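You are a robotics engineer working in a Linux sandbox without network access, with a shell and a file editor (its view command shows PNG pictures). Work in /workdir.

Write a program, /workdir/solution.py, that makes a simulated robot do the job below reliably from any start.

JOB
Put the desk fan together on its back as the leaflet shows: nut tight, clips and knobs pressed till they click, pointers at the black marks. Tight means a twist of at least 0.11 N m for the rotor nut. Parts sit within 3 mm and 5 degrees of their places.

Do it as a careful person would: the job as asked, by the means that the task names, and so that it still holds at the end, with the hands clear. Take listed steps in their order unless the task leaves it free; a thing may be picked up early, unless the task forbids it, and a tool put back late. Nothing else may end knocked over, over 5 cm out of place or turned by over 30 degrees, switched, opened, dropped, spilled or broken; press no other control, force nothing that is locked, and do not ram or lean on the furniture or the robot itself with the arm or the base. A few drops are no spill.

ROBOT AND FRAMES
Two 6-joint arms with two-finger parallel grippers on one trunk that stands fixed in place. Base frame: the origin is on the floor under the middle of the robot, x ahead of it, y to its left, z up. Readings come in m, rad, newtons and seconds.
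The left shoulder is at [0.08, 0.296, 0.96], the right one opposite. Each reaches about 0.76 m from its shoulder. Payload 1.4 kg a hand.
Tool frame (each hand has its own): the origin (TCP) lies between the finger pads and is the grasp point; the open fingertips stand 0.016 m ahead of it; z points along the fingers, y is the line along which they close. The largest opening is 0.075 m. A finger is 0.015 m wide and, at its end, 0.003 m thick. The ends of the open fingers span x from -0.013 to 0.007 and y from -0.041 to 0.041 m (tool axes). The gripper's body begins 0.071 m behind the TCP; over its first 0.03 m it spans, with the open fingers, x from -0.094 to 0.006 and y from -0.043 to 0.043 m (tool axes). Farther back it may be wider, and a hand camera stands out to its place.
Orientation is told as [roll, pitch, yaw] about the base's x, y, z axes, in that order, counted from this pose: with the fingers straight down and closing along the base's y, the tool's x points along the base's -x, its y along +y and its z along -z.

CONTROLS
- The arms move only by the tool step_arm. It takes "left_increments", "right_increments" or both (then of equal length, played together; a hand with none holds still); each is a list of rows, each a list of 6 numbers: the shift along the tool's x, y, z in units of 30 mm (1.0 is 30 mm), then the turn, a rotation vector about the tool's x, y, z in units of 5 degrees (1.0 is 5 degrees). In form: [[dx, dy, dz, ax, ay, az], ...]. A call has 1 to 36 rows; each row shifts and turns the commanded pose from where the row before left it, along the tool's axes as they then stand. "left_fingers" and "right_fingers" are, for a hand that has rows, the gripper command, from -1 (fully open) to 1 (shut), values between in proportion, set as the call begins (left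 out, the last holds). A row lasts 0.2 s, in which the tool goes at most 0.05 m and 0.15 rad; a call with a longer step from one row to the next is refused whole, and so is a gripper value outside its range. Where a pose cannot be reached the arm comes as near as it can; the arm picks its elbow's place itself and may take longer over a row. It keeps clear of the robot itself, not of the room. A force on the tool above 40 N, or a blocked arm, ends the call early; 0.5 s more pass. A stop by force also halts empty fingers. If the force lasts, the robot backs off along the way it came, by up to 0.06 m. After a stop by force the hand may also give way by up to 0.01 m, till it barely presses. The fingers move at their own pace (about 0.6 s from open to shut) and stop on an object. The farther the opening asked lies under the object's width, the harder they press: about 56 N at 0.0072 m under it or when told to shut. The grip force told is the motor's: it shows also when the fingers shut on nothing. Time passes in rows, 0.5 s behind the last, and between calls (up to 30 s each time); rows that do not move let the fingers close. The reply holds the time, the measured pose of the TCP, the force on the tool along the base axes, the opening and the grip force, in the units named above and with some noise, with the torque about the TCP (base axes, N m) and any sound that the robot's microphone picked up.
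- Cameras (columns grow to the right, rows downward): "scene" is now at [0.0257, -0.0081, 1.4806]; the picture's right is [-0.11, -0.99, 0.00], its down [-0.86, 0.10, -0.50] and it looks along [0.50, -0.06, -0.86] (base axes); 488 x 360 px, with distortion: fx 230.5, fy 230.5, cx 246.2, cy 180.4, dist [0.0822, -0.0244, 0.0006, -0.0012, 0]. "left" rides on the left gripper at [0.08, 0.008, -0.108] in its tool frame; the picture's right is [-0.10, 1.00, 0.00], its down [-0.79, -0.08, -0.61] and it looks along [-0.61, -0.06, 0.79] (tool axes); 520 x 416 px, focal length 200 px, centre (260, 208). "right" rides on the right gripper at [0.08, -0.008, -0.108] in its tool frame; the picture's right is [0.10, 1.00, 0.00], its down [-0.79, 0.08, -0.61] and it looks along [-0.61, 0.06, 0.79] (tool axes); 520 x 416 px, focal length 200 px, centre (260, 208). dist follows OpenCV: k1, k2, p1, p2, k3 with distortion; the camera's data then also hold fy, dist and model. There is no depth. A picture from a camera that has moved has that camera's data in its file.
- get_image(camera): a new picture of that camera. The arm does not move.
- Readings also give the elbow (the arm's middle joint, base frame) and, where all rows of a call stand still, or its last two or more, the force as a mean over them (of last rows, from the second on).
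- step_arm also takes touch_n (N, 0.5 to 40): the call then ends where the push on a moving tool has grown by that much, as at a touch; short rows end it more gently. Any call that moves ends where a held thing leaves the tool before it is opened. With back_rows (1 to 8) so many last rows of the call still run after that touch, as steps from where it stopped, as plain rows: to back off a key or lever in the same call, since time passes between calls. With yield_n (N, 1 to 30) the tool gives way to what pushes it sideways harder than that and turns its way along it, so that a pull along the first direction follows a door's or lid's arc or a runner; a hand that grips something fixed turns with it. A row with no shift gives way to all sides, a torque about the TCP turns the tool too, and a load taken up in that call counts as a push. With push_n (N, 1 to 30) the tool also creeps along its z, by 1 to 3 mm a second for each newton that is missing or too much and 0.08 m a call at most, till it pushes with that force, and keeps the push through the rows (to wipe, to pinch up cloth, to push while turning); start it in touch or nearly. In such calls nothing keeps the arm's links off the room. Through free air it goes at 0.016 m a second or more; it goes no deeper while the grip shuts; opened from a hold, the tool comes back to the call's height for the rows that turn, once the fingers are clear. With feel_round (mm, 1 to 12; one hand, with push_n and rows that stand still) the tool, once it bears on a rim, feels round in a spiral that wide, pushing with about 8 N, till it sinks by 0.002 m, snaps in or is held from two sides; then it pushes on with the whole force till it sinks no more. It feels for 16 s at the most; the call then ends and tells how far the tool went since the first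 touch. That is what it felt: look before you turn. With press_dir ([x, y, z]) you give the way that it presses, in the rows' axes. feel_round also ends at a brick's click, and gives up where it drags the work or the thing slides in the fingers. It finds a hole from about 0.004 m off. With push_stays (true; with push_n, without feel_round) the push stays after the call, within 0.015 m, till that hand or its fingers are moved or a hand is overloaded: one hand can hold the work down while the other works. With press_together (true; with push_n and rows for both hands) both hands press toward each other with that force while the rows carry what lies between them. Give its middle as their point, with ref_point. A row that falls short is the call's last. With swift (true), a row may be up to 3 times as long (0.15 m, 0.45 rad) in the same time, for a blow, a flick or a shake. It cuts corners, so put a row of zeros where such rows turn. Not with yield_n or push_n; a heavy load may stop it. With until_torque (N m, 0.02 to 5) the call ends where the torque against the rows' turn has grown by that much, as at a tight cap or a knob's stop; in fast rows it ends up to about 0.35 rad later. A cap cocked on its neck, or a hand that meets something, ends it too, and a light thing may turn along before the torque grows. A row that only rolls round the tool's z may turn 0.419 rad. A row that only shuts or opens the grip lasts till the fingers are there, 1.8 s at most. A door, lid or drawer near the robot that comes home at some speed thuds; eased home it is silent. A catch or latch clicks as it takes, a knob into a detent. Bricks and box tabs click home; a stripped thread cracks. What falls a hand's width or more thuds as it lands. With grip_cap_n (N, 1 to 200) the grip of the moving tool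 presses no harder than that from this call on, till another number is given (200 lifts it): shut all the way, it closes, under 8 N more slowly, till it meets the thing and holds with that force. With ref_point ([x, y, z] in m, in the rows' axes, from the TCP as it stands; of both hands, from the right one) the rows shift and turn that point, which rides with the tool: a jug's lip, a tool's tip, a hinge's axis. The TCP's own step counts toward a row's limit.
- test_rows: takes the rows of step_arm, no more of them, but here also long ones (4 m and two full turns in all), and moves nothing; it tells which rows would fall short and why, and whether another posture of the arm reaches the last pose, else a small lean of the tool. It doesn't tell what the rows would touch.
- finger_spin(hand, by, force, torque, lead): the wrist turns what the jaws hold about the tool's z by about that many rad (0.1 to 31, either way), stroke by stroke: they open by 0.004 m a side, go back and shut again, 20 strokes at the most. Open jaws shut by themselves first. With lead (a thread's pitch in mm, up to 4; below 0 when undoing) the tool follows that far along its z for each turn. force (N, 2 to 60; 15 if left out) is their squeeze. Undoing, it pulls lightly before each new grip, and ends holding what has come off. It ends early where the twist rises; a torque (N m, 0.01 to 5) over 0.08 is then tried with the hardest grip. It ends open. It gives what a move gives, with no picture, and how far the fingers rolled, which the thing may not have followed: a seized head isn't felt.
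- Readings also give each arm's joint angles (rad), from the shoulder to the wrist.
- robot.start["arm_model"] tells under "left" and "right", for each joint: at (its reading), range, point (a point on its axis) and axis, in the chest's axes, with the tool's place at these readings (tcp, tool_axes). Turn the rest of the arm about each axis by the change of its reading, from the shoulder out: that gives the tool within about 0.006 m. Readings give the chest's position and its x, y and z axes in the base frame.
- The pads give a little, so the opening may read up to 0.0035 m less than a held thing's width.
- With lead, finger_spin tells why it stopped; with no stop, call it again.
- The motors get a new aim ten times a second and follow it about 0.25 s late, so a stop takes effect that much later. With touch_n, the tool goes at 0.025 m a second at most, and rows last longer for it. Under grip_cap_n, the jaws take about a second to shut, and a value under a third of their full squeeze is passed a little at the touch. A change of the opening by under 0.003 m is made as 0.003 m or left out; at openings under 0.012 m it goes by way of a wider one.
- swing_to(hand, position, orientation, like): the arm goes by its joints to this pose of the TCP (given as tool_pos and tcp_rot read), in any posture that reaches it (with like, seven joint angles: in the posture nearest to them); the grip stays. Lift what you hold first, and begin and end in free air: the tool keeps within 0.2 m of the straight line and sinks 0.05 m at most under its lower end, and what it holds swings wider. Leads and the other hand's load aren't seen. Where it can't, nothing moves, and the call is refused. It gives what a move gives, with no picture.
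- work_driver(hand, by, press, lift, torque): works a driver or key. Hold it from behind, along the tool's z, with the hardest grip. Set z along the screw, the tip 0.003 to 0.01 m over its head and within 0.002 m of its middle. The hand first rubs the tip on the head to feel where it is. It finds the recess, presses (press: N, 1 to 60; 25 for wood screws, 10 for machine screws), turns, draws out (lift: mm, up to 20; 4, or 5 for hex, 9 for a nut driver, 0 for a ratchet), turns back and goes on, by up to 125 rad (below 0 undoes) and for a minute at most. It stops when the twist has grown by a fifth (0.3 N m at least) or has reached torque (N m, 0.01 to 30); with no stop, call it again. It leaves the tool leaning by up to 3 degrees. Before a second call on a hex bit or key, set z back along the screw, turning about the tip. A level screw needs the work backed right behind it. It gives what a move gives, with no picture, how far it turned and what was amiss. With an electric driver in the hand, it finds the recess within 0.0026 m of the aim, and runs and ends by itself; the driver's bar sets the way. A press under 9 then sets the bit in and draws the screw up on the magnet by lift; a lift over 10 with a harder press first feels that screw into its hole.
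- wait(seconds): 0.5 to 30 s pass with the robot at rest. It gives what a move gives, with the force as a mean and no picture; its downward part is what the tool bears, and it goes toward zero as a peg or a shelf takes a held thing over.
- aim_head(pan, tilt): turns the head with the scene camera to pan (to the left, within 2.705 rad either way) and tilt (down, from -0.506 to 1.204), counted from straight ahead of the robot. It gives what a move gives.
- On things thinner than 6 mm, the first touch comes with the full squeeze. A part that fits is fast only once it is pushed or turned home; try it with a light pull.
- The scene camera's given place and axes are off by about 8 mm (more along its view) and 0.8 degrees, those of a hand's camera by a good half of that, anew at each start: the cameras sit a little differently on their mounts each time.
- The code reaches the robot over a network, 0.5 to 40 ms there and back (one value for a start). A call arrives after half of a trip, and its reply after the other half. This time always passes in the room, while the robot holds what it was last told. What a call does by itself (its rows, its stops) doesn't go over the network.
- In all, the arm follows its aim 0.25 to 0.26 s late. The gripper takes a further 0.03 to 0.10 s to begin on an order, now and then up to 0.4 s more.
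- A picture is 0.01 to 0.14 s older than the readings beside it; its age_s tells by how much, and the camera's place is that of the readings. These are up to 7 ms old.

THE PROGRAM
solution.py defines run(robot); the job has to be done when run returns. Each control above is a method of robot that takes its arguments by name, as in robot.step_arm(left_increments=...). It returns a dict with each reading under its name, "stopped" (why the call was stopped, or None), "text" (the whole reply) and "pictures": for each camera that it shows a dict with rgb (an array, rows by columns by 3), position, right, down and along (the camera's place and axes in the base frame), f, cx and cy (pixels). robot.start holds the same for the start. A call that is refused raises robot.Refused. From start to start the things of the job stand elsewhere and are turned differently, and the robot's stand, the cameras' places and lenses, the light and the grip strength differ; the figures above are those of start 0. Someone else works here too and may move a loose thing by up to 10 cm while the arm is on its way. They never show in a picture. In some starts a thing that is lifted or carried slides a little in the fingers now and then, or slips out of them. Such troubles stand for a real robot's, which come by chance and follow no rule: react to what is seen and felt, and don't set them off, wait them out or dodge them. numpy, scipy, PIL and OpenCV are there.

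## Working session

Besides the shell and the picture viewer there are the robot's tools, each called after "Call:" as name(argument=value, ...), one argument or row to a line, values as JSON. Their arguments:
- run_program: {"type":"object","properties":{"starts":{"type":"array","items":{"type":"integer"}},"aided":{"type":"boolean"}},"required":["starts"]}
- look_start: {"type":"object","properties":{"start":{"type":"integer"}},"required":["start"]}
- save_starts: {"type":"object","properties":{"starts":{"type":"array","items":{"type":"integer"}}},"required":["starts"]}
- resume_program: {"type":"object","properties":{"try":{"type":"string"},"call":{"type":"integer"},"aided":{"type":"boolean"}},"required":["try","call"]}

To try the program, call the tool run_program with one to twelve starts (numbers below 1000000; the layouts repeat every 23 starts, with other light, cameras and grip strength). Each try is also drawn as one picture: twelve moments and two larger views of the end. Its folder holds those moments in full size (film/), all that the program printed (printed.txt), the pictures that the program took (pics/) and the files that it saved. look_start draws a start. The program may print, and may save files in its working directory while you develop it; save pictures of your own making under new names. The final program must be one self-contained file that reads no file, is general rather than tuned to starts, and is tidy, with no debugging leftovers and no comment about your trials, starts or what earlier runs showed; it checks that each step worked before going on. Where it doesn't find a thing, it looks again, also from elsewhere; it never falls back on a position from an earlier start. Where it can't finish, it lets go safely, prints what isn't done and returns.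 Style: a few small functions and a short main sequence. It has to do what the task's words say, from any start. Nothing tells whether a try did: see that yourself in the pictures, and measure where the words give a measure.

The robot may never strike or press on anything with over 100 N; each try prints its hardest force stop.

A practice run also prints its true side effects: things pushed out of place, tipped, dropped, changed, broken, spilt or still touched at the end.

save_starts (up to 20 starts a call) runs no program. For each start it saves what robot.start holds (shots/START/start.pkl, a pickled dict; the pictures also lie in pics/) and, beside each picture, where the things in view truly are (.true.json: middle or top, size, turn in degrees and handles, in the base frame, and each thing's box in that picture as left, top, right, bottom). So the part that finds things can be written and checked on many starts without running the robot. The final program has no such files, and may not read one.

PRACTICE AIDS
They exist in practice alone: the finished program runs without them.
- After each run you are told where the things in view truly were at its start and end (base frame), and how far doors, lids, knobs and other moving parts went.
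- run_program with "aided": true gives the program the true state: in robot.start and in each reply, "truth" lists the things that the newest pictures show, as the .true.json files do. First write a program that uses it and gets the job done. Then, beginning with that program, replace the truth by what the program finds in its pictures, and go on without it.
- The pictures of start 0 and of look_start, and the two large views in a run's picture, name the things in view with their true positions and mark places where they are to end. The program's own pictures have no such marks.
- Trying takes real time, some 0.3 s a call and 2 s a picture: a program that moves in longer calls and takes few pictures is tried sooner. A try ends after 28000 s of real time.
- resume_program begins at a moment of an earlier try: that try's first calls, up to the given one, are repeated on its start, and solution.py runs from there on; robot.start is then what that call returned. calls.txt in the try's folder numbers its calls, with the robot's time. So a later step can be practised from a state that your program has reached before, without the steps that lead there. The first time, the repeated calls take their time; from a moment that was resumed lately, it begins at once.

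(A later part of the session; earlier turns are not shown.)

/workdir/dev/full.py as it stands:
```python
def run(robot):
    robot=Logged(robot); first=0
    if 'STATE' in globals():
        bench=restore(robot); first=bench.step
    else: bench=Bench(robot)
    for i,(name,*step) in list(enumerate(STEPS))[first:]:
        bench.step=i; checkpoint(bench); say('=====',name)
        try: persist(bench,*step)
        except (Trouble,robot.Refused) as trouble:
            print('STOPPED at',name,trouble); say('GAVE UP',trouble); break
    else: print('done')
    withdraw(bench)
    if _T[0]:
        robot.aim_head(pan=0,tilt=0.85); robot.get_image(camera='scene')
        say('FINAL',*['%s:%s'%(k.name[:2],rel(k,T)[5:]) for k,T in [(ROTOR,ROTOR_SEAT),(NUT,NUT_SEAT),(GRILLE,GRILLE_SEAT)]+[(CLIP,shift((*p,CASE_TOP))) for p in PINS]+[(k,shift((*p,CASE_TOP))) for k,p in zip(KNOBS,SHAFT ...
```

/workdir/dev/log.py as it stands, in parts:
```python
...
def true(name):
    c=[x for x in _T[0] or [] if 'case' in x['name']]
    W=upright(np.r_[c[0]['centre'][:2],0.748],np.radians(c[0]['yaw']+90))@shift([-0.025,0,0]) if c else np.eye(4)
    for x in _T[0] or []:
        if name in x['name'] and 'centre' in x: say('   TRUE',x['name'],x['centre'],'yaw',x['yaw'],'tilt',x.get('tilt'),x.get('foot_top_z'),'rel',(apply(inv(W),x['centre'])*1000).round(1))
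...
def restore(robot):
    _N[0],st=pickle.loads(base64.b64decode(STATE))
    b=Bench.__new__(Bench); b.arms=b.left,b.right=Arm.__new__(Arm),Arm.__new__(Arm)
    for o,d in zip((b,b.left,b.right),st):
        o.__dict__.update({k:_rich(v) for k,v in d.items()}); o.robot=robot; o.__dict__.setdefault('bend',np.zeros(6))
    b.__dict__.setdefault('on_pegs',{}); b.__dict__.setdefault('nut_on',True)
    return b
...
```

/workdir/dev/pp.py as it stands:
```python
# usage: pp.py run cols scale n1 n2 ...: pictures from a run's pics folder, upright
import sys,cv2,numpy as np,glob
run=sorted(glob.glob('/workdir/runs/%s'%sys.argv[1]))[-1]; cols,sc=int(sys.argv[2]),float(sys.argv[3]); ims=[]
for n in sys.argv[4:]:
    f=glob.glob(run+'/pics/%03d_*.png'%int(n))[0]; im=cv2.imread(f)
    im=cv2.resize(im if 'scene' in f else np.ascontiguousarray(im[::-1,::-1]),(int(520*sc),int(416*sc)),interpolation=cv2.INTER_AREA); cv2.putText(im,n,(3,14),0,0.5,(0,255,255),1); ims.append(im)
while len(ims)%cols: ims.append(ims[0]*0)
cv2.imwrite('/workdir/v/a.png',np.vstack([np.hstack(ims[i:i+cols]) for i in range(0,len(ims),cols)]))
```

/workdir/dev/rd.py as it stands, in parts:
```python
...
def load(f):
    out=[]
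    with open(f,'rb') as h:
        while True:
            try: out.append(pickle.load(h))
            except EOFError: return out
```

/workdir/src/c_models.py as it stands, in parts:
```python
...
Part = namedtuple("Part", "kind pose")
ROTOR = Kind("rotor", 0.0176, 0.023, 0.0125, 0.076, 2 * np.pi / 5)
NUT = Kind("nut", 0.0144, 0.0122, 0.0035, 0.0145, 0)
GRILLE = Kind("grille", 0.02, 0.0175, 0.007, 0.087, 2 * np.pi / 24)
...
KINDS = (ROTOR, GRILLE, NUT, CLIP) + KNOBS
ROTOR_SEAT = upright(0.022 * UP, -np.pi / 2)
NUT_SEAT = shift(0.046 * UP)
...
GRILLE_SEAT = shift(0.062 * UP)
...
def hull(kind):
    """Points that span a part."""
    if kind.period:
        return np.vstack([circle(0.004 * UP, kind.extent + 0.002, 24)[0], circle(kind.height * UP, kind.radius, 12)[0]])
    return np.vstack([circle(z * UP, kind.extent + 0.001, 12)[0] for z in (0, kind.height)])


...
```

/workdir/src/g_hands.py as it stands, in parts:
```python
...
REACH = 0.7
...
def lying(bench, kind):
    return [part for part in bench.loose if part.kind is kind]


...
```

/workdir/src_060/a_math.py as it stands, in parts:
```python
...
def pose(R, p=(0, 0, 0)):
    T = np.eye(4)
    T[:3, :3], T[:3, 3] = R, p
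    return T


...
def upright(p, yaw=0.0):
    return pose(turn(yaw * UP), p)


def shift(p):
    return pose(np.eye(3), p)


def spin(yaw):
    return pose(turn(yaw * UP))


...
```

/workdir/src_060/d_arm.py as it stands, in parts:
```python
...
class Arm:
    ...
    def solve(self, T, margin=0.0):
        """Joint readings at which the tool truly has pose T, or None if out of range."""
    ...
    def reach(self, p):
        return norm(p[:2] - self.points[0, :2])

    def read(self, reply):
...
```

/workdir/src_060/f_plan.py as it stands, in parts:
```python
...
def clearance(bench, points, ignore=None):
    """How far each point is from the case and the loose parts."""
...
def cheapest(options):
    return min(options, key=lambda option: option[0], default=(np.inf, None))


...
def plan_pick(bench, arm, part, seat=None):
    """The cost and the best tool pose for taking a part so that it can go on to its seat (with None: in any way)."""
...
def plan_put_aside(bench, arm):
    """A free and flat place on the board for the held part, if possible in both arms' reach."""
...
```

Call:
run_program(
  starts=[4602,4612,4613,4614,4615,4616,4617,4618,4619,4620,4621,4622],
)

```text
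start 4602: the program ran to its end; ended at 946 s after 542 calls; force stops 0; side effects: none; picture: runs/061_start4602/film.png
truly, at the start (base frame, m): fan rotor middle [0.649, 0.211, 0.76], turned -90.0 degrees; front grille middle [0.645, -0.22, 0.758], turned -90.0 degrees; rotor nut middle [0.535, 0.15, 0.755], turned 180.0 degrees; grille clip middle [0.51, -0.15, 0.754], turned 180.0 degrees; grille clip middle [0.495, -0.215, 0.754], turned 180.0 degrees; grille clip middle [0.604, -0.409, 0.746], turned -69.0 degrees; grille clip middle [0.49, 0.21, 0.754], turned 180.0 degrees; speed knob middle [0.535, 0.275, 0.756], turned -55.0 degrees; timer knob middle [0.475, 0.275, 0.756], turned -55.0 degrees; room door lever middle [0.338, -0.684, 1.021], turned to -0.0 degrees (shut 0.0, open 40.0); yellow t-shirt middle [0.593, 0.46, 0.792], its own corners (two of the hem, then the upper outer ends) [[0.704, 0.485, 0.795], [0.701, 0.41, 0.789], [0.621, 0.393, 0.791], [0.624, 0.523, 0.792]], the middle of its top edge [0.705, 0.462, 0.791], 27% lying open; folded t-shirt middle [0.613, 0.452, 0.771], turned -89.0 degrees; folded t-shirt middle [0.611, 0.455, 0.75], turned -91.0 degrees
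truly, at the end (base frame, m): fan rotor middle [0.523, 0.002, 0.782], turned -2.0 degrees; front grille middle [0.519, 0.002, 0.82], turned -61.0 degrees; rotor nut middle [0.519, 0.002, 0.802], turned -105.0 degrees; grille clip middle [0.589, -0.068, 0.822], turned -180.0 degrees; grille clip middle [0.449, -0.067, 0.822], turned -165.0 degrees; grille clip middle [0.45, 0.073, 0.822], turned -11.0 degrees; grille clip middle [0.59, 0.072, 0.822], turned 163.0 degrees; speed knob middle [0.475, 0.125, 0.824], turned 1.0 degrees; timer knob middle [0.565, 0.124, 0.824], turned -1.0 degrees; yellow t-shirt middle [0.593, 0.46, 0.792], its own corners (two of the hem, then the upper outer ends) [[0.704, 0.485, 0.795], [0.701, 0.41, 0.789], [0.621, 0.393, 0.791], [0.624, 0.523, 0.792]], the middle of its top edge [0.705, 0.462, 0.791], 27% lying open; folded t-shirt middle [0.613, 0.452, 0.771], turned -89.0 degrees; folded t-shirt middle [0.611, 0.455, 0.75], turned -91.0 degrees; desk fan case middle [0.519, 0.027, 0.786], turned -1.0 degrees
truly, parts that move: room door lever turns from 0 (shut) to 40 (open) degrees: -0 at the start, -0 to -0 on the way, -0 at the end
The fan is put together.

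start 4612: the program ran to its end; ended at 833 s after 524 calls; force stops 0; side effects: none; picture: runs/061_start4612/film.png
truly, at the start (base frame, m): fan rotor middle [0.649, 0.161, 0.76], turned -90.0 degrees; front grille middle [0.645, -0.27, 0.758], turned -90.0 degrees; rotor nut middle [0.535, 0.1, 0.755], turned 180.0 degrees; grille clip middle [0.51, -0.2, 0.754], turned 180.0 degrees; grille clip middle [0.495, -0.265, 0.754], turned 180.0 degrees; grille clip middle [0.535, -0.425, 0.746], turned -52.0 degrees; grille clip middle [0.49, 0.16, 0.754], turned 180.0 degrees; speed knob middle [0.535, 0.225, 0.756], turned -55.0 degrees; timer knob middle [0.475, 0.225, 0.756], turned -55.0 degrees; desk fan case middle [0.595, -0.05, 0.786], turned -90.0 degrees; drying board middle [0.595, -0.05, 0.744], turned -90.0 degrees; yellow t-shirt middle [0.593, 0.41, 0.792], its own corners (two of the hem, then the upper outer ends) [[0.704, 0.435, 0.795], [0.701, 0.36, 0.789], [0.621, 0.343, 0.791], [0.624, 0.473, 0.792]], the middle of its top edge [0.705, 0.412, 0.791], 27% lying open
truly, at the end (base frame, m): fan rotor middle [0.523, -0.037, 0.782], turned 6.0 degrees; front grille middle [0.518, -0.037, 0.82], turned -55.0 degrees; rotor nut middle [0.519, -0.036, 0.802], turned -73.0 degrees; grille clip middle [0.444, 0.028, 0.822], turned -148.0 degrees; grille clip middle [0.455, -0.111, 0.822], turned -162.0 degrees; grille clip middle [0.594, -0.1, 0.822], turned -20.0 degrees; grille clip middle [0.583, 0.039, 0.822], turned -180.0 degrees; speed knob middle [0.464, 0.082, 0.824], turned 3.0 degrees; timer knob middle [0.554, 0.089, 0.824], turned 5.0 degrees; yellow t-shirt middle [0.593, 0.41, 0.792], its own corners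 (two of the hem, then the upper outer ends) [[0.704, 0.435, 0.795], [0.701, 0.36, 0.789], [0.621, 0.343, 0.791], [0.624, 0.473, 0.792]], the middle of its top edge [0.705, 0.412, 0.791], 27% lying open; folded t-shirt middle [0.613, 0.402, 0.771], turned -89.0 degrees; folded t-shirt middle [0.611, 0.405, 0.75], turned -91.0 degrees
truly, parts that move: room door lever turns from 0 (shut) to 40 (open) degrees: -0 at the start, -0 to -0 on the way, -0 at the end
Trying again: the rotor isn't where it was.
The fan is put together.

start 4613: the program ran to its end; ended at 837 s after 524 calls; force stops 0; side effects: none; picture: runs/061_start4613/film.png
truly, at the start (base frame, m): fan rotor middle [0.649, 0.111, 0.76], turned -90.0 degrees; front grille middle [0.645, -0.32, 0.758], turned -90.0 degrees; rotor nut middle [0.535, 0.05, 0.755], turned -180.0 degrees; grille clip middle [0.51, -0.25, 0.754], turned -180.0 degrees; grille clip middle [0.495, -0.315, 0.754], turned -180.0 degrees; grille clip middle [0.505, -0.407, 0.754], turned 75.0 degrees; grille clip middle [0.49, 0.11, 0.754], turned -180.0 degrees; speed knob middle [0.535, 0.175, 0.756], turned -55.0 degrees; timer knob middle [0.457, 0.183, 0.756], turned -88.0 degrees; yellow t-shirt middle [0.593, 0.36, 0.792], its own corners (two of the hem, then the upper outer ends) [[0.703, 0.386, 0.795], [0.7, 0.31, 0.789], [0.621, 0.293, 0.791], [0.624, 0.423, 0.792]], the middle of its top edge [0.705, 0.362, 0.791], 27% lying open; folded t-shirt middle [0.613, 0.352, 0.771], turned -89.0 degrees; folded t-shirt middle [0.611, 0.355, 0.75], turned -91.0 degrees; desk fan case middle [0.595, -0.1, 0.786], turned -90.0 degrees
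truly, at the end (base frame, m): fan rotor middle [0.52, -0.086, 0.782], turned 3.0 degrees; front grille middle [0.516, -0.085, 0.82], turned -58.0 degrees; rotor nut middle [0.516, -0.085, 0.802], turned -87.0 degrees; grille clip middle [0.448, -0.158, 0.822], turned -162.0 degrees; grille clip middle [0.584, -0.013, 0.822], turned -149.0 degrees; grille clip middle [0.588, -0.153, 0.822], turned 108.0 degrees; grille clip middle [0.444, -0.018, 0.822], turned -146.0 degrees; speed knob middle [0.467, 0.035, 0.824], turned 2.0 degrees; timer knob middle [0.557, 0.038, 0.824], turned 2.0 degrees; yellow t-shirt middle [0.593, 0.36, 0.792], its own corners (two of the hem, then the upper outer ends) [[0.703, 0.386, 0.795], [0.7, 0.31, 0.789], [0.621, 0.293, 0.791], [0.624, 0.423, 0.792]], the middle of its top edge [0.705, 0.362, 0.791], 27% lying open; folded t-shirt middle [0.613, 0.352, 0.771], turned -89.0 degrees; folded t-shirt middle [0.611, 0.355, 0.75], turned -91.0 degrees; desk fan case middle [0.515, -0.06, 0.786], turned 2.0 degrees; drying board middle [0.594, -0.1, 0.744], turned -90.0 degrees
truly, parts that move: room door lever turns from 0 (shut) to 40 (open) degrees: -0 at the start, -0 to -0 on the way, -0 at the end
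The fan is put together.

start 4614: the program ran to its end; ended at 798 s after 499 calls; force stops 0; side effects: none; picture: runs/061_start4614/film.png
truly, at the start (base frame, m): fan rotor middle [0.649, 0.161, 0.76], turned -90.0 degrees; front grille middle [0.645, -0.27, 0.758], turned -90.0 degrees; rotor nut middle [0.535, 0.1, 0.755], turned 180.0 degrees; grille clip middle [0.51, -0.2, 0.754], turned 180.0 degrees; grille clip middle [0.495, -0.265, 0.754], turned 180.0 degrees; grille clip middle [0.472, -0.375, 0.751], turned -167.0 degrees; grille clip middle [0.49, 0.16, 0.754], turned 180.0 degrees; speed knob middle [0.535, 0.225, 0.756], turned -55.0 degrees; timer knob middle [0.475, 0.225, 0.756], turned -55.0 degrees; room door lever middle [0.338, -0.734, 1.021], turned to -0.0 degrees (shut 0.0, open 40.0); desk fan case middle [0.595, -0.05, 0.786], turned -90.0 degrees; drying board middle [0.595, -0.05, 0.744], turned -90.0 degrees
truly, at the end (base frame, m): fan rotor middle [0.527, -0.04, 0.782], turned 2.0 degrees; front grille middle [0.523, -0.041, 0.82], turned -58.0 degrees; rotor nut middle [0.523, -0.04, 0.802], turned -102.0 degrees; grille clip middle [0.451, 0.028, 0.822], turned -148.0 degrees; grille clip middle [0.596, -0.107, 0.822], turned -162.0 degrees; grille clip middle [0.456, -0.112, 0.822], turned -134.0 degrees; grille clip middle [0.591, 0.033, 0.822], turned 167.0 degrees; speed knob middle [0.474, 0.081, 0.824], turned 2.0 degrees; timer knob middle [0.564, 0.084, 0.824], turned 0.0 degrees; yellow t-shirt middle [0.593, 0.41, 0.792], its own corners (two of the hem, then the upper outer ends) [[0.704, 0.435, 0.795], [0.701, 0.36, 0.789], [0.621, 0.343, 0.791], [0.624, 0.473, 0.792]], the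 middle of its top edge [0.705, 0.412, 0.791], 27% lying open; folded t-shirt middle [0.613, 0.402, 0.771], turned -89.0 degrees; folded t-shirt middle [0.611, 0.405, 0.75], turned -91.0 degrees
truly, parts that move: room door lever turns from 0 (shut) to 40 (open) degrees: -0 at the start, -0 to -0 on the way, -0 at the end
The fan is put together.

start 4615: the program ran to its end; ended at 848 s after 516 calls; force stops 0; side effects: none; picture: runs/061_start4615/film.png
truly, at the start (base frame, m): fan rotor middle [0.649, 0.261, 0.76], turned -90.0 degrees; front grille middle [0.645, -0.17, 0.758], turned -90.0 degrees; rotor nut middle [0.535, 0.2, 0.755], turned 180.0 degrees; grille clip middle [0.51, -0.1, 0.754], turned 180.0 degrees; grille clip middle [0.495, -0.165, 0.754], turned 180.0 degrees; grille clip middle [0.547, -0.334, 0.746], turned -68.0 degrees; grille clip middle [0.49, 0.26, 0.754], turned 180.0 degrees; speed knob middle [0.522, 0.339, 0.756], turned -177.0 degrees; timer knob middle [0.451, 0.361, 0.756], turned 177.0 degrees; room door lever middle [0.338, -0.634, 1.021], turned to -0.0 degrees (shut 0.0, open 40.0); desk fan case middle [0.595, 0.05, 0.786], turned -90.0 degrees; drying board middle [0.595, 0.05, 0.744], turned -90.0 degrees; yellow t-shirt middle [0.593, 0.51, 0.792], its own corners (two of the hem, then the upper outer ends) [[0.704, 0.535, 0.795], [0.701, 0.46, 0.789], [0.621, 0.443, 0.791], [0.624, 0.573, 0.792]], the middle of its top edge [0.705, 0.512, 0.791], 27% lying open
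truly, at the end (base frame, m): fan rotor middle [0.521, 0.053, 0.782], turned -5.0 degrees; front grille middle [0.517, 0.054, 0.82], turned -64.0 degrees; rotor nut middle [0.517, 0.054, 0.802], turned -126.0 degrees; grille clip middle [0.582, -0.02, 0.822], turned 175.0 degrees; grille clip middle [0.443, -0.01, 0.822], turned -171.0 degrees; grille clip middle [0.453, 0.129, 0.822], turned -14.0 degrees; grille clip middle [0.592, 0.119, 0.822], turned 158.0 degrees; speed knob middle [0.481, 0.179, 0.824], turned -3.0 degrees; timer knob middle [0.571, 0.173, 0.824], turned -2.0 degrees; room door lever middle [0.338, -0.634, 1.021], turned to -0.0 degrees (shut 0.0, open 40.0); yellow t-shirt middle [0.593, 0.51, 0.792], its own corners (two of the hem, then the upper outer ends) [[0.704, 0.535, 0.795], [0.701, 0.46, 0.789], [0.621, 0.443, 0.791], [0.624, 0.573, 0.792]], the middle of its top edge [0.705, 0.512, 0.791], 27% lying open; folded t-shirt middle [0.613, 0.502, 0.771], turned -89.0 degrees; desk fan case middle [0.519, 0.079, 0.786], turned -4.0 degrees; folded t-shirt middle [0.611, 0.505, 0.75], turned -91.0 degrees
truly, parts that move: room door lever turns from 0 (shut) to 40 (open) degrees: -0 at the start, -0 to -0 on the way, -0 at the end
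Trying again: the rotor isn't in the fingers.
The fan is put together.

start 4616: the program ran to its end; ended at 770 s after 479 calls; force stops 0; side effects: none; picture: runs/061_start4616/film.png
truly, at the start (base frame, m): fan rotor middle [0.649, 0.161, 0.76], turned -90.0 degrees; front grille middle [0.645, -0.27, 0.758], turned -90.0 degrees; rotor nut middle [0.535, 0.1, 0.755], turned 180.0 degrees; grille clip middle [0.51, -0.2, 0.754], turned 180.0 degrees; grille clip middle [0.495, -0.265, 0.754], turned 180.0 degrees; grille clip middle [0.475, -0.364, 0.754], turned -77.0 degrees; grille clip middle [0.49, 0.16, 0.754], turned 180.0 degrees; speed knob middle [0.535, 0.225, 0.756], turned -55.0 degrees; timer knob middle [0.475, 0.225, 0.756], turned -55.0 degrees; yellow t-shirt middle [0.593, 0.41, 0.792], its own corners (two of the hem, then the upper outer ends) [[0.704, 0.435, 0.795], [0.701, 0.36, 0.789], [0.621, 0.343, 0.791], [0.624, 0.473, 0.792]], the middle of its top edge [0.705, 0.412, 0.791], 27% lying open; folded t-shirt middle [0.613, 0.402, 0.771], turned -89.0 degrees; folded t-shirt middle [0.611, 0.405, 0.75], turned -91.0 degrees; desk fan case middle [0.595, -0.05, 0.786], turned -90.0 degrees; drying board middle [0.595, -0.05, 0.744], turned -90.0 degrees
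truly, at the end (base frame, m): fan rotor middle [0.528, -0.041, 0.782], turned 0.0 degrees; front grille middle [0.524, -0.041, 0.82], turned -60.0 degrees; rotor nut middle [0.525, -0.04, 0.802], turned -119.0 degrees; grille clip middle [0.455, 0.03, 0.822], turned -150.0 degrees; grille clip middle [0.595, -0.11, 0.822], turned -161.0 degrees; grille clip middle [0.455, -0.11, 0.822], turned -46.0 degrees; grille clip middle [0.595, 0.03, 0.822], turned 165.0 degrees; speed knob middle [0.48, 0.082, 0.824], turned 1.0 degrees; timer knob middle [0.57, 0.082, 0.824], turned -1.0 degrees; yellow t-shirt middle [0.593, 0.41, 0.792], its own corners (two of the hem, then the upper outer ends) [[0.704, 0.435, 0.795], [0.701, 0.36, 0.789], [0.621, 0.343, 0.791], [0.624, 0.473, 0.792]], the middle of its top edge [0.705, 0.412, 0.791], 27% lying open; folded t-shirt middle [0.613, 0.402, 0.771], turned -89.0 degrees; folded t-shirt middle [0.611, 0.405, 0.75], turned -91.0 degrees
truly, parts that move: room door lever turns from 0 (shut) to 40 (open) degrees: -0 at the start, -0 to -0 on the way, -0 at the end
The fan is put together.

start 4617: the program ran to its end; ended at 806 s after 495 calls; force stops 0; side effects: none; picture: runs/061_start4617/film.png
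truly, at the start (base frame, m): fan rotor middle [0.649, 0.161, 0.76], turned -90.0 degrees; front grille middle [0.645, -0.27, 0.758], turned -90.0 degrees; rotor nut middle [0.535, 0.1, 0.755], turned 180.0 degrees; grille clip middle [0.51, -0.2, 0.754], turned 180.0 degrees; grille clip middle [0.495, -0.265, 0.754], turned 180.0 degrees; grille clip middle [0.499, -0.418, 0.746], turned -93.0 degrees; grille clip middle [0.49, 0.16, 0.754], turned 180.0 degrees; speed knob middle [0.535, 0.225, 0.756], turned -55.0 degrees; timer knob middle [0.468, 0.264, 0.756], turned 10.0 degrees; desk fan case middle [0.595, -0.05, 0.786], turned -90.0 degrees; drying board middle [0.595, -0.05, 0.744], turned -90.0 degrees; yellow t-shirt middle [0.593, 0.41, 0.792], its own corners (two of the hem, then the upper outer ends) [[0.704, 0.435, 0.795], [0.701, 0.36, 0.789], [0.621, 0.343, 0.791], [0.624, 0.473, 0.792]], the middle of its top edge [0.705, 0.412, 0.791], 27% lying open
truly, at the end (base frame, m): fan rotor middle [0.523, -0.046, 0.782], turned 1.0 degrees; front grille middle [0.518, -0.046, 0.82], turned -60.0 degrees; rotor nut middle [0.519, -0.045, 0.802], turned -103.0 degrees; grille clip middle [0.449, 0.025, 0.822], turned -148.0 degrees; grille clip middle [0.449, -0.115, 0.822], turned -163.0 degrees; grille clip middle [0.589, -0.115, 0.822], turned -60.0 degrees; grille clip middle [0.589, 0.025, 0.822], turned 157.0 degrees; speed knob middle [0.474, 0.077, 0.824], turned 1.0 degrees; timer knob middle [0.564, 0.077, 0.824], turned 1.0 degrees; yellow t-shirt middle [0.593, 0.41, 0.792], its own corners (two of the hem, then the upper outer ends) [[0.704, 0.435, 0.795], [0.701, 0.36, 0.789], [0.621, 0.343, 0.791], [0.624, 0.473, 0.792]], the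 middle of its top edge [0.705, 0.412, 0.791], 27% lying open; folded t-shirt middle [0.613, 0.402, 0.771], turned -89.0 degrees; folded t-shirt middle [0.611, 0.405, 0.75], turned -91.0 degrees; desk fan case middle [0.519, -0.02, 0.786], turned 0.0 degrees
truly, parts that move: room door lever turns from 0 (shut) to 40 (open) degrees: -0 at the start, -0 to -0 on the way, -0 at the end
Trying again: the clip isn't where it was.
The fan is put together.

start 4618: the program ran to its end; ended at 822 s after 499 calls; force stops 0; side effects: none; picture: runs/061_start4618/film.png
truly, at the start (base frame, m): fan rotor middle [0.649, 0.261, 0.76], turned -90.0 degrees; front grille middle [0.645, -0.17, 0.758], turned -90.0 degrees; rotor nut middle [0.535, 0.2, 0.755], turned 180.0 degrees; grille clip middle [0.51, -0.1, 0.754], turned 180.0 degrees; grille clip middle [0.519, -0.247, 0.754], turned -175.0 degrees; grille clip middle [0.651, -0.337, 0.746], turned 112.0 degrees; grille clip middle [0.49, 0.26, 0.754], turned 180.0 degrees; speed knob middle [0.545, 0.361, 0.756], turned 176.0 degrees; timer knob middle [0.475, 0.325, 0.756], turned -55.0 degrees; room door lever middle [0.338, -0.634, 1.021], turned to -0.0 degrees (shut 0.0, open 40.0); yellow t-shirt middle [0.593, 0.51, 0.792], its own corners (two of the hem, then the upper outer ends) [[0.704, 0.535, 0.795], [0.701, 0.46, 0.789], [0.621, 0.443, 0.791], [0.624, 0.573, 0.792]], the middle of its top edge [0.705, 0.512, 0.791], 27% lying open; desk fan case middle [0.595, 0.05, 0.786], turned -90.0 degrees; drying board middle [0.595, 0.05, 0.744], turned -90.0 degrees
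truly, at the end (base frame, m): fan rotor middle [0.524, 0.052, 0.782], turned -5.0 degrees; front grille middle [0.521, 0.053, 0.82], turned -64.0 degrees; rotor nut middle [0.521, 0.052, 0.802], turned -125.0 degrees; grille clip middle [0.585, -0.023, 0.822], turned 175.0 degrees; grille clip middle [0.446, -0.012, 0.822], turned -147.0 degrees; grille clip middle [0.456, 0.127, 0.822], turned 165.0 degrees; grille clip middle [0.596, 0.117, 0.822], turned 160.0 degrees; speed knob middle [0.485, 0.177, 0.824], turned -3.0 degrees; timer knob middle [0.575, 0.171, 0.824], turned -6.0 degrees; room door lever middle [0.338, -0.634, 1.021], turned to -0.0 degrees (shut 0.0, open 40.0); yellow t-shirt middle [0.593, 0.51, 0.792], its own corners (two of the hem, then the upper outer ends) [[0.704, 0.535, 0.795], [0.701, 0.46, 0.789], [0.621, 0.443, 0.791], [0.624, 0.573, 0.792]], the middle of its top edge [0.705, 0.512, 0.791], 27% lying open; folded t-shirt middle [0.613, 0.502, 0.771], turned -89.0 degrees; desk fan case middle [0.523, 0.077, 0.786], turned -4.0 degrees; folded t-shirt middle [0.611, 0.505, 0.75], turned -91.0 degrees
truly, parts that move: room door lever turns from 0 (shut) to 40 (open) degrees: -0 at the start, -0 to -0 on the way, -0 at the end
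Trying again: the clip isn't where it was.
The fan is put together.

start 4619: the program ran to its end; ended at 805 s after 501 calls; force stops 0; side effects: none; picture: runs/061_start4619/film.png
truly, at the start (base frame, m): fan rotor middle [0.649, 0.161, 0.76], turned -90.0 degrees; front grille middle [0.645, -0.27, 0.758], turned -90.0 degrees; rotor nut middle [0.535, 0.1, 0.755], turned 180.0 degrees; grille clip middle [0.51, -0.2, 0.754], turned 180.0 degrees; grille clip middle [0.495, -0.265, 0.754], turned 180.0 degrees; grille clip middle [0.623, -0.413, 0.746], turned -141.0 degrees; grille clip middle [0.49, 0.16, 0.754], turned 180.0 degrees; speed knob middle [0.545, 0.24, 0.756], turned -19.0 degrees; timer knob middle [0.475, 0.225, 0.756], turned -55.0 degrees
truly, at the end (base frame, m): fan rotor middle [0.525, -0.036, 0.782], turned 6.0 degrees; front grille middle [0.521, -0.036, 0.82], turned -55.0 degrees; rotor nut middle [0.521, -0.036, 0.802], turned -103.0 degrees; grille clip middle [0.597, -0.099, 0.822], turned -177.0 degrees; grille clip middle [0.458, -0.112, 0.822], turned -162.0 degrees; grille clip middle [0.445, 0.027, 0.822], turned -94.0 degrees; grille clip middle [0.585, 0.04, 0.822], turned 167.0 degrees; speed knob middle [0.466, 0.082, 0.824], turned 7.0 degrees; timer knob middle [0.555, 0.09, 0.824], turned 4.0 degrees; yellow t-shirt middle [0.593, 0.41, 0.792], its own corners (two of the hem, then the upper outer ends) [[0.704, 0.435, 0.795], [0.701, 0.36, 0.789], [0.621, 0.343, 0.791], [0.624, 0.473, 0.792]], the middle of its top edge [0.705, 0.412, 0.791], 27% lying open; folded t-shirt middle [0.613, 0.402, 0.771], turned -89.0 degrees; folded t-shirt middle [0.611, 0.405, 0.75], turned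 -91.0 degrees; desk fan case middle [0.519, -0.011, 0.786], turned 5.0 degrees
truly, parts that move: room door lever turns from 0 (shut) to 40 (open) degrees: -0 at the start, -0 to -0 on the way, -0 at the end
Trying again: the nut isn't in the fingers.
The fan is put together.

start 4620: the program ran to its end; ended at 113 s after 78 calls; force stops 0; side effects: bf rotor is still touched; picture: runs/061_start4620/film.png
truly, at the start (base frame, m): fan rotor middle [0.649, 0.161, 0.76], turned -90.0 degrees; front grille middle [0.645, -0.27, 0.758], turned -90.0 degrees; rotor nut middle [0.535, 0.1, 0.755], turned 180.0 degrees; grille clip middle [0.51, -0.2, 0.754], turned 180.0 degrees; grille clip middle [0.495, -0.265, 0.754], turned 180.0 degrees; grille clip middle [0.494, -0.372, 0.752], turned 20.0 degrees; grille clip middle [0.49, 0.16, 0.754], turned 180.0 degrees; speed knob middle [0.535, 0.225, 0.756], turned -55.0 degrees; timer knob middle [0.438, 0.243, 0.753], turned -86.0 degrees; desk fan case middle [0.595, -0.05, 0.786], turned -90.0 degrees; drying board middle [0.595, -0.05, 0.744], turned -90.0 degrees; yellow t-shirt middle [0.593, 0.41, 0.792], its own corners (two of the hem, then the upper outer ends) [[0.703, 0.436, 0.795], [0.7, 0.36, 0.789], [0.621, 0.343, 0.791], [0.624, 0.473, 0.792]], the middle of its top edge [0.705, 0.412, 0.791], 27% lying open
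truly, at the end (base frame, m): fan rotor middle [0.48, -0.052, 0.859], turned -92.0 degrees; front grille middle [0.645, -0.27, 0.758], turned -90.0 degrees; rotor nut middle [0.535, 0.1, 0.755], turned 180.0 degrees; grille clip middle [0.51, -0.2, 0.754], turned 180.0 degrees; grille clip middle [0.495, -0.265, 0.754], turned 180.0 degrees; grille clip middle [0.494, -0.372, 0.752], turned 20.0 degrees; grille clip middle [0.49, 0.16, 0.754], turned 180.0 degrees; speed knob middle [0.535, 0.225, 0.756], turned -55.0 degrees; timer knob middle [0.438, 0.243, 0.753], turned -87.0 degrees; desk fan case middle [0.509, -0.052, 0.786], turned -92.0 degrees; drying board middle [0.595, -0.05, 0.744], turned -90.0 degrees
truly, parts that move: room door lever turns from 0 (shut) to 40 (open) degrees: -0 at the start, -0 to -0 on the way, -0 at the end
Trying again: the rotor isn't where it was.
Trying again: the case isn't where it was.
Stopped at the rotor: there is no place for the rotor. Not done: rotor, nut, grille, clip 1, clip 2, clip 3, clip 4, blue knob, blue pointer, orange knob, orange pointer.
The left hand stays where it is: there is no place for the rotor.

start 4621: the program ran to its end; ended at 820 s after 527 calls; force stops 0; side effects: none; picture: runs/061_start4621/film.png
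truly, at the start (base frame, m): fan rotor middle [0.649, 0.111, 0.76], turned -90.0 degrees; front grille middle [0.645, -0.32, 0.758], turned -90.0 degrees; rotor nut middle [0.535, 0.05, 0.755], turned 180.0 degrees; grille clip middle [0.51, -0.25, 0.754], turned 180.0 degrees; grille clip middle [0.495, -0.315, 0.754], turned 180.0 degrees; grille clip middle [0.509, -0.411, 0.754], turned -150.0 degrees; grille clip middle [0.49, 0.11, 0.754], turned 180.0 degrees; speed knob middle [0.535, 0.175, 0.756], turned -55.0 degrees; timer knob middle [0.475, 0.175, 0.756], turned -55.0 degrees; desk fan case middle [0.595, -0.1, 0.786], turned -90.0 degrees; drying board middle [0.595, -0.1, 0.744], turned -90.0 degrees
truly, at the end (base frame, m): fan rotor middle [0.522, -0.094, 0.782], turned -121.0 degrees; front grille middle [0.525, -0.091, 0.82], turned -60.0 degrees; rotor nut middle [0.525, -0.091, 0.802], turned -74.0 degrees; grille clip middle [0.455, -0.162, 0.822], turned -159.0 degrees; grille clip middle [0.594, -0.021, 0.822], turned -151.0 degrees; grille clip middle [0.595, -0.161, 0.822], turned -117.0 degrees; grille clip middle [0.454, -0.022, 0.822], turned 150.0 degrees; speed knob middle [0.479, 0.03, 0.824], turned 2.0 degrees; timer knob middle [0.569, 0.031, 0.824], turned 1.0 degrees; yellow t-shirt middle [0.593, 0.36, 0.792], its own corners (two of the hem, then the upper outer ends) [[0.704, 0.385, 0.795], [0.7, 0.31, 0.789], [0.621, 0.293, 0.791], [0.624, 0.423, 0.792]], the middle of its top edge [0.705, 0.362, 0.791], 27% lying open; folded t-shirt middle [0.613, 0.352, 0.771], turned -89.0 degrees; folded t-shirt middle [0.611, 0.355, 0.75], turned -91.0 degrees; desk fan case middle [0.524, -0.066, 0.786], turned 1.0 degrees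; drying board middle [0.594, -0.1, 0.744], turned -90.0 degrees
truly, parts that move: room door lever turns from 0 (shut) to 40 (open) degrees: -0 at the start, -0 to -0 on the way, -0 at the end
The fan is put together.

start 4622: the program ran to its end; ended at 814 s after 482 calls; force stops 0; side effects: none; picture: runs/061_start4622/film.png
truly, at the start (base frame, m): fan rotor middle [0.649, 0.261, 0.76], turned -90.0 degrees; front grille middle [0.645, -0.17, 0.758], turned -90.0 degrees; rotor nut middle [0.535, 0.2, 0.755], turned 180.0 degrees; grille clip middle [0.51, -0.1, 0.754], turned 180.0 degrees; grille clip middle [0.502, -0.243, 0.754], turned -5.0 degrees; grille clip middle [0.611, -0.33, 0.746], turned 100.0 degrees; grille clip middle [0.49, 0.26, 0.754], turned 180.0 degrees; speed knob middle [0.535, 0.325, 0.756], turned -55.0 degrees; timer knob middle [0.447, 0.354, 0.756], turned 101.0 degrees; room door lever middle [0.338, -0.634, 1.021], turned to -0.0 degrees (shut 0.0, open 40.0); desk fan case middle [0.595, 0.05, 0.786], turned -90.0 degrees; drying board middle [0.595, 0.05, 0.744], turned -90.0 degrees; yellow t-shirt middle [0.593, 0.51, 0.792], its own corners (two of the hem, then the upper outer ends) [[0.704, 0.535, 0.795], [0.701, 0.46, 0.789], [0.621, 0.443, 0.791], [0.624, 0.573, 0.792]], the middle of its top edge [0.705, 0.512, 0.791], 27% lying open
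truly, at the end (base frame, m): fan rotor middle [0.528, 0.055, 0.782], turned -3.0 degrees; front grille middle [0.524, 0.056, 0.82], turned -61.0 degrees; rotor nut middle [0.525, 0.056, 0.802], turned -122.0 degrees; grille clip middle [0.593, -0.015, 0.822], turned -177.0 degrees; grille clip middle [0.453, -0.012, 0.822], turned 23.0 degrees; grille clip middle [0.456, 0.128, 0.822], turned 162.0 degrees; grille clip middle [0.596, 0.125, 0.822], turned 161.0 degrees; speed knob middle [0.483, 0.179, 0.824], turned 0.0 degrees; timer knob middle [0.572, 0.177, 0.824], turned 0.0 degrees; room door lever middle [0.338, -0.634, 1.021], turned to -0.0 degrees (shut 0.0, open 40.0); yellow t-shirt middle [0.593, 0.51, 0.792], its own corners (two of the hem, then the upper outer ends) [[0.704, 0.535, 0.795], [0.701, 0.46, 0.789], [0.621, 0.443, 0.791], [0.624, 0.573, 0.792]], the middle of its top edge [0.705, 0.512, 0.791], 27% lying open; folded t-shirt middle [0.613, 0.502, 0.771], turned -89.0 degrees; desk fan case middle [0.525, 0.081, 0.786], turned -1.0 degrees; folded t-shirt middle [0.611, 0.505, 0.75], turned -91.0 degrees
truly, parts that move: room door lever turns from 0 (shut) to 40 (open) degrees: -0 at the start, -0 to -0 on the way, -0 at the end
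Trying again: the clip isn't where it was.
The fan is put together.
```

```bash
cd /workdir && ls runs/061_start4620/pics/*.png | xargs -n1 basename | tr '\n' ' '; sed -n 40,80p runs/061_start4620/calls.txt | awk '{printf "%s:%s:%s ",$1,$2,$4}'; cp solution.py solution_final_061.py; rm -rf src_061; cp -r src src_061
```

```text
000_left.png 000_right.png 000_scene.png 004_scene.png 008_right.png 009_right.png 012_right.png 015_right.png 020_left.png 021_left.png 024_left.png 027_left.png 033_right.png 035_right.png 045_right.png 050_left.png 054_left.png 056_left.png 060_left.png 062_left.png 066_left.png 075_left.png 077_left.png 079_left.png 081_left.png 083_left.png 087_left.png 090_left.png 091_left.png 40:68.4:get_image 41:71.8:step_arm 42:73.6:step_arm 43:73.6:get_image 44:75.2:step_arm 45:75.2:get_image 46:76.6:step_arm 47:77.3:step_arm 48:77.4:get_image 49:81.6:step_arm 50:81.6:get_image 51:85.2:step_arm 52:87.1:step_arm 53:87.1:get_image 54:89.0:step_arm 55:89.9:step_arm 56:91.3:step_arm 57:93.1:step_arm 58:94.0:step_arm 59:98.2:step_arm 60:98.2:get_image 61:99.3:step_arm 62:99.4:get_image 63:100.4:step_arm 64:100.4:get_image 65:101.2:step_arm 66:101.2:get_image 67:102.0:step_arm 68:102.0:get_image 69:103.4:step_arm 70:104.5:step_arm 71:104.5:get_image 72:107.5:step_arm 73:108.6:step_arm 74:108.6:get_image 75:108.8:get_image 76:110.2:step_arm 77:111.6:step_arm 78:112.7:step_arm 
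```

```bash
cd /workdir && python dev/pp.py 061_start4620 4 0.7 54 62 66 75 77 79 81 83 87 90 91
```

```text
(no output)
```

View /workdir/v/a.png

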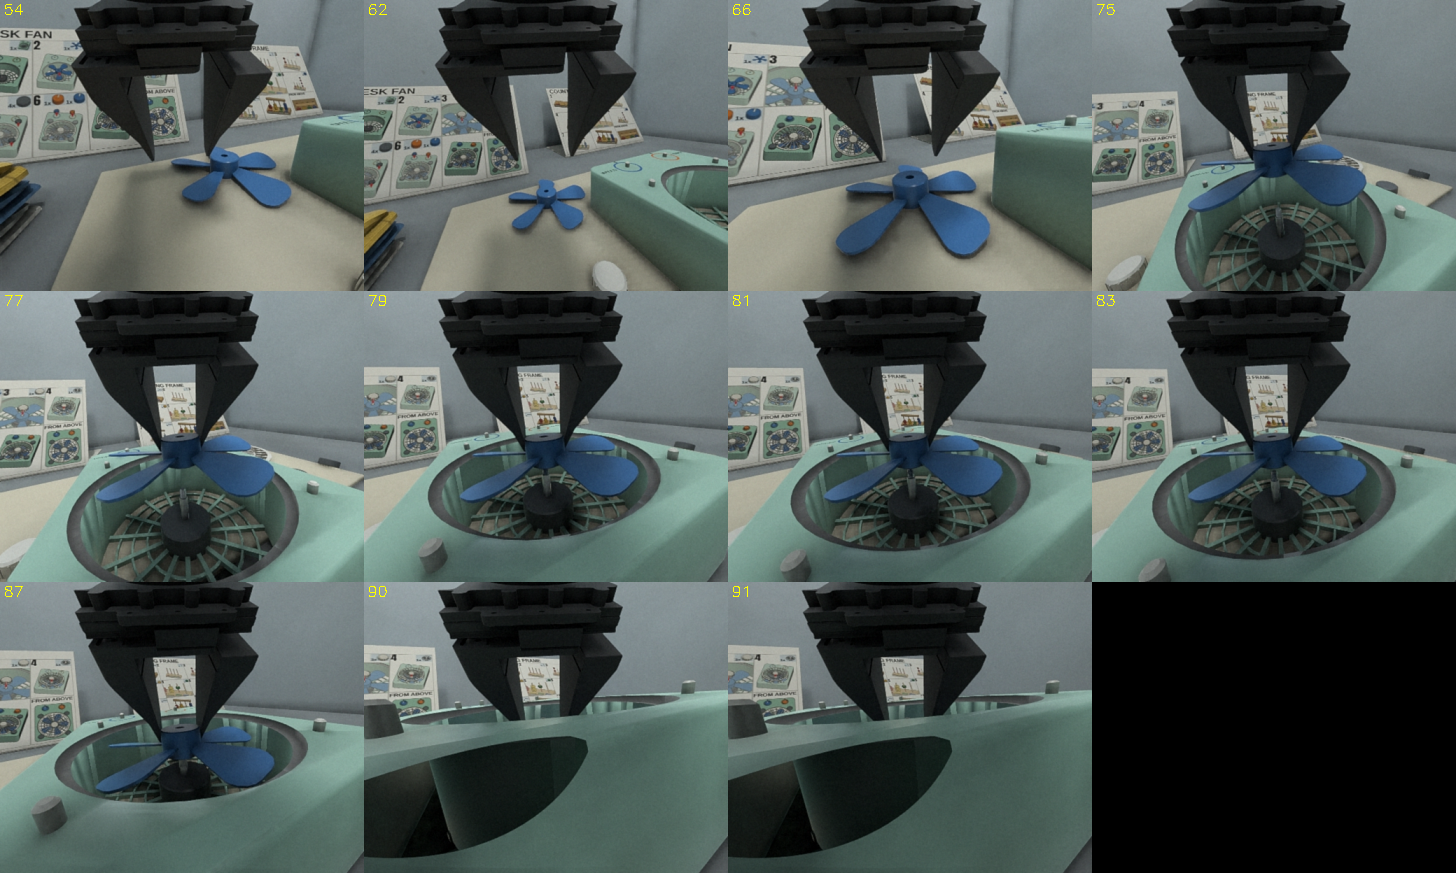

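```bash
cd /workdir && python - <<'EOF'
import json,glob
f=sorted(glob.glob('shots/*/pics/*scene*.true.json')+glob.glob('shots/*/*scene*.true.json'))
seen=set()
for g in f:
    d=json.load(open(g)); L=d if isinstance(d,list) else d.get('things',d)
    c=[x for x in L if 'case' in x['name']]
    for x in L:
        if x['name'] not in seen and c:
            seen.add(x['name']); print(x['name'],{k:v for k,v in x.items() if k in('centre','size','top')},'case',c[0]['centre'])
EOF
ls runs/040_start3[3-9]/ck_* runs/040_start4[0-2]/ck_* | tr '\n' ' ' | cut -c1-600; cat dev/drops.py | head -30
```

```text
fan rotor {'centre': [0.649, 0.261, 0.76], 'size': [0.142, 0.144, 0.024]} case [0.595, 0.05, 0.786]
front grille {'centre': [0.645, -0.17, 0.758], 'size': [0.174, 0.174, 0.02]} case [0.595, 0.05, 0.786]
rotor nut {'centre': [0.535, 0.2, 0.755], 'size': [0.028, 0.028, 0.014]} case [0.595, 0.05, 0.786]
grille clip {'centre': [0.51, -0.1, 0.754], 'size': [0.031, 0.03, 0.012]} case [0.595, 0.05, 0.786]
speed knob {'centre': [0.535, 0.325, 0.756], 'size': [0.028, 0.027, 0.016]} case [0.595, 0.05, 0.786]
timer knob {'centre': [0.475, 0.325, 0.756], 'size': [0.028, 0.027, 0.016]} case [0.595, 0.05, 0.786]
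room door lever {'centre': [0.338, -0.634, 1.021]} case [0.595, 0.05, 0.786]
desk fan case {'centre': [0.595, 0.05, 0.786], 'size': [0.2, 0.25, 0.076]} case [0.595, 0.05, 0.786]
drying board {'centre': [0.595, 0.05, 0.744], 'size': [0.63, 0.3, 0.008]} case [0.595, 0.05, 0.786]
yellow t-shirt {'centre': [0.593, 0.51, 0.792]} case [0.595, 0.05, 0.786]
folded t-shirt {'centre': [0.613, 0.402, 0.771], 'size': [0.189, 0.229, 0.021]} case [0.595, -0.05, 0.786]
runs/040_start33/ck_0.pkl runs/040_start33/ck_21.pkl runs/040_start33/ck_266.pkl runs/040_start33/ck_321.pkl runs/040_start33/ck_348.pkl runs/040_start33/ck_377.pkl runs/040_start33/ck_400.pkl runs/040_start33/ck_435.pkl runs/040_start33/ck_464.pkl runs/040_start33/ck_477.pkl runs/040_start33/ck_500.pkl runs/040_start33/ck_62.pkl runs/040_start34/ck_0.pkl runs/040_start34/ck_21.pkl runs/040_start34/ck_282.pkl runs/040_start34/ck_338.pkl runs/040_start34/ck_367.pkl runs/040_start34/ck_396.pkl runs/040_start34/ck_423.pkl runs/040_start34/ck_450.pkl runs/040_start34/ck_489.pkl runs/040_start34/ck
# dev: let parts fall on the way, to test the recovery
exec(open('/workdir/dev/full.py').read()) if False else None
_follow=Arm.follow; _plan={}
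def _dropping(self,path,opening=None,**o):
    path=list(path)
    if self.kind and self.kind.name in _plan and self.pose[2,3]>0.85 and opening is None and norm((self.fk(path[-1])-self.pose)[:2,3])>0.07:
        f=_plan.pop(self.kind.name); k=int(round(f*(len(path)-1)))
        if k: _follow(self,path[:k])
        kind,self.kind=self.kind,None
        say('DROP',kind.name,f,mm(twist(self.pose))[:3])
        _follow(self,path[k:k+2],0.05); self.kind=kind
        return _follow(self,[self.command],0)
    return _follow(self,path,opening,**o)
Arm.follow=_dropping
_run=run
def run(robot):
    r=np.random.default_rng(int(robot.start['left_tool_pos'][0]*1e4))
    for k,hi in (('rotor',0.15),('nut',0.4),('grille',0.3),('clip',1),('blue knob',1),('orange knob',1)):
        if r.random()<0.7: _plan[k]=round(r.random()*hi,2)
    _run(robot)
```

```bash
cd /workdir && cat > dev/moved.py <<'EOF'
# offline: which moved places of a part can be handled
import sys,pickle,base64,glob,os
os.chdir('/tmp')
exec(''.join(open(f).read() for f in sorted(glob.glob('/workdir/src/*.py'))+['/workdir/dev/log.py']))
run_,name=sys.argv[1:3]
cks=sorted(glob.glob('/workdir/runs/%s/ck_*.pkl'%run_),key=lambda f:int(f.split('_')[-1][:-4]))
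STATE=base64.b64encode(open(cks[1],'rb').read()); b=restore(None)
kind={k.name:k for k in KINDS}[name]
seat={'rotor':ROTOR_SEAT,'grille':GRILLE_SEAT,'nut':NUT_SEAT}[name]
b.case=upright(b.home[:3,3]+[-0.044,0.01,0],np.pi/2) if kind is GRILLE else upright(b.home[:3,3]+[-0.085,-0.005,0])
gone={'rotor':[],'nut':[ROTOR],'grille':[ROTOR,NUT]}[name]
p0=lying(b,kind)[0]; rest=[p for p in b.loose if p is not p0 and p.kind not in gone]
print('home',b.home[:3,3].round(3),'part',p0.pose[:3,3].round(3))
for dx in np.arange(0.1,-0.101,-0.02):
    row=''
    for dy in np.arange(0.1,-0.101,-0.04):
        if np.hypot(dx,dy)>0.103: row+=' '*14; continue
        part=Part(kind,shift([dx,dy,0])@p0.pose@spin(0.7*dx/0.02+dy*30)); b.loose=rest
        if clearance(b,part.pose[:3,3]+hull(kind)*[1,1,0]).min()<-0.008: row+='%-14s'%'.'; continue
        b.loose=rest+[part]; arms=[a for a in b.arms if a.reach(part.pose[:3,3])<REACH]
        best=cheapest((*plan_pick(b,a,part,b.case@seat),a) for a in arms)
        if best[0]<np.inf: row+='%-14s'%('ok %s%d'%(best[2].side[0],round(np.degrees(np.arccos(-best[1][2,2]))))); continue
        best=cheapest((*plan_pick(b,a,part,None),a) for a in arms)
        if best[0]==np.inf: row+='%-14s'%'REACH'; continue
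        a=best[2]; a.kind=kind; a.held=inv(best[1])@part.pose; q=a.q; a.q=a.solve(best[1]); a.source=part.pose; b.loose=rest
        c,T=plan_put_aside(b,a); a.q=q
        if c==np.inf: row+='%-14s'%'NOPLACE'; continue
        p2=Part(kind,T); b.loose=rest+[p2]
        best=cheapest((*plan_pick(b,a,p2,b.case@seat),a) for a in b.arms)
        row+='%-14s'%('%s%+d%+d'%('as' if best[0]<np.inf else 'LOOP',*((T-p0.pose)[:2,3]*100).round()))
    print('%+.2f'%dx,row)
EOF
(python dev/moved.py 040_start35 rotor > v/m1.txt 2>&1 & python dev/moved.py 040_start35 grille > v/m2.txt 2>&1; wait); cat v/m1.txt v/m2.txt
```

```text
home [ 0.564 -0.067  0.743] part [0.651 0.147 0.744]
+0.10                             REACH         REACH                                     
+0.08               REACH         REACH         REACH         REACH                       
+0.06               REACH         REACH         REACH         REACH                       
+0.04               ok l40        ok l40        ok l40        REACH                       
+0.02 ok l36        ok l36        ok l36        ok l40        ok l40        .             
-0.00 ok l32        ok l32        ok l32        ok l36        ok l40        .             
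-0.02 ok l28        ok l28        ok l32        ok l32        .             .             
-0.04               ok l24        ok l28        ok l28        .                           
-0.06               ok l24        ok l24        ok l28        .                           
-0.08               ok l24        ok l24        ok l24        .                           
-0.10                             ok l24        ok l24                                    
home [ 0.564 -0.067  0.743] part [ 0.632 -0.29   0.743]
+0.10                             REACH         REACH                                     
+0.08               ok r40        ok r40        ok r40        ok r40                      
+0.06               ok r40        ok r40        ok r40        ok r40                      
+0.04               ok r36        ok r36        ok r36        ok r36                      
+0.02 .             ok r32        ok r32        ok r32        ok r32        ok r32        
-0.00 .             .             ok r28        ok r28        ok r28        ok r28        
-0.02 .             .             ok r24        ok r24        ok r24        ok r24        
-0.04               .             ok r20        ok r20        ok r20                      
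-0.06               .             .             ok r20        ok r20                      
-0.08               .             ok r20        ok r20        ok r20                      
-0.10                             ok r20        ok r20                                    
```

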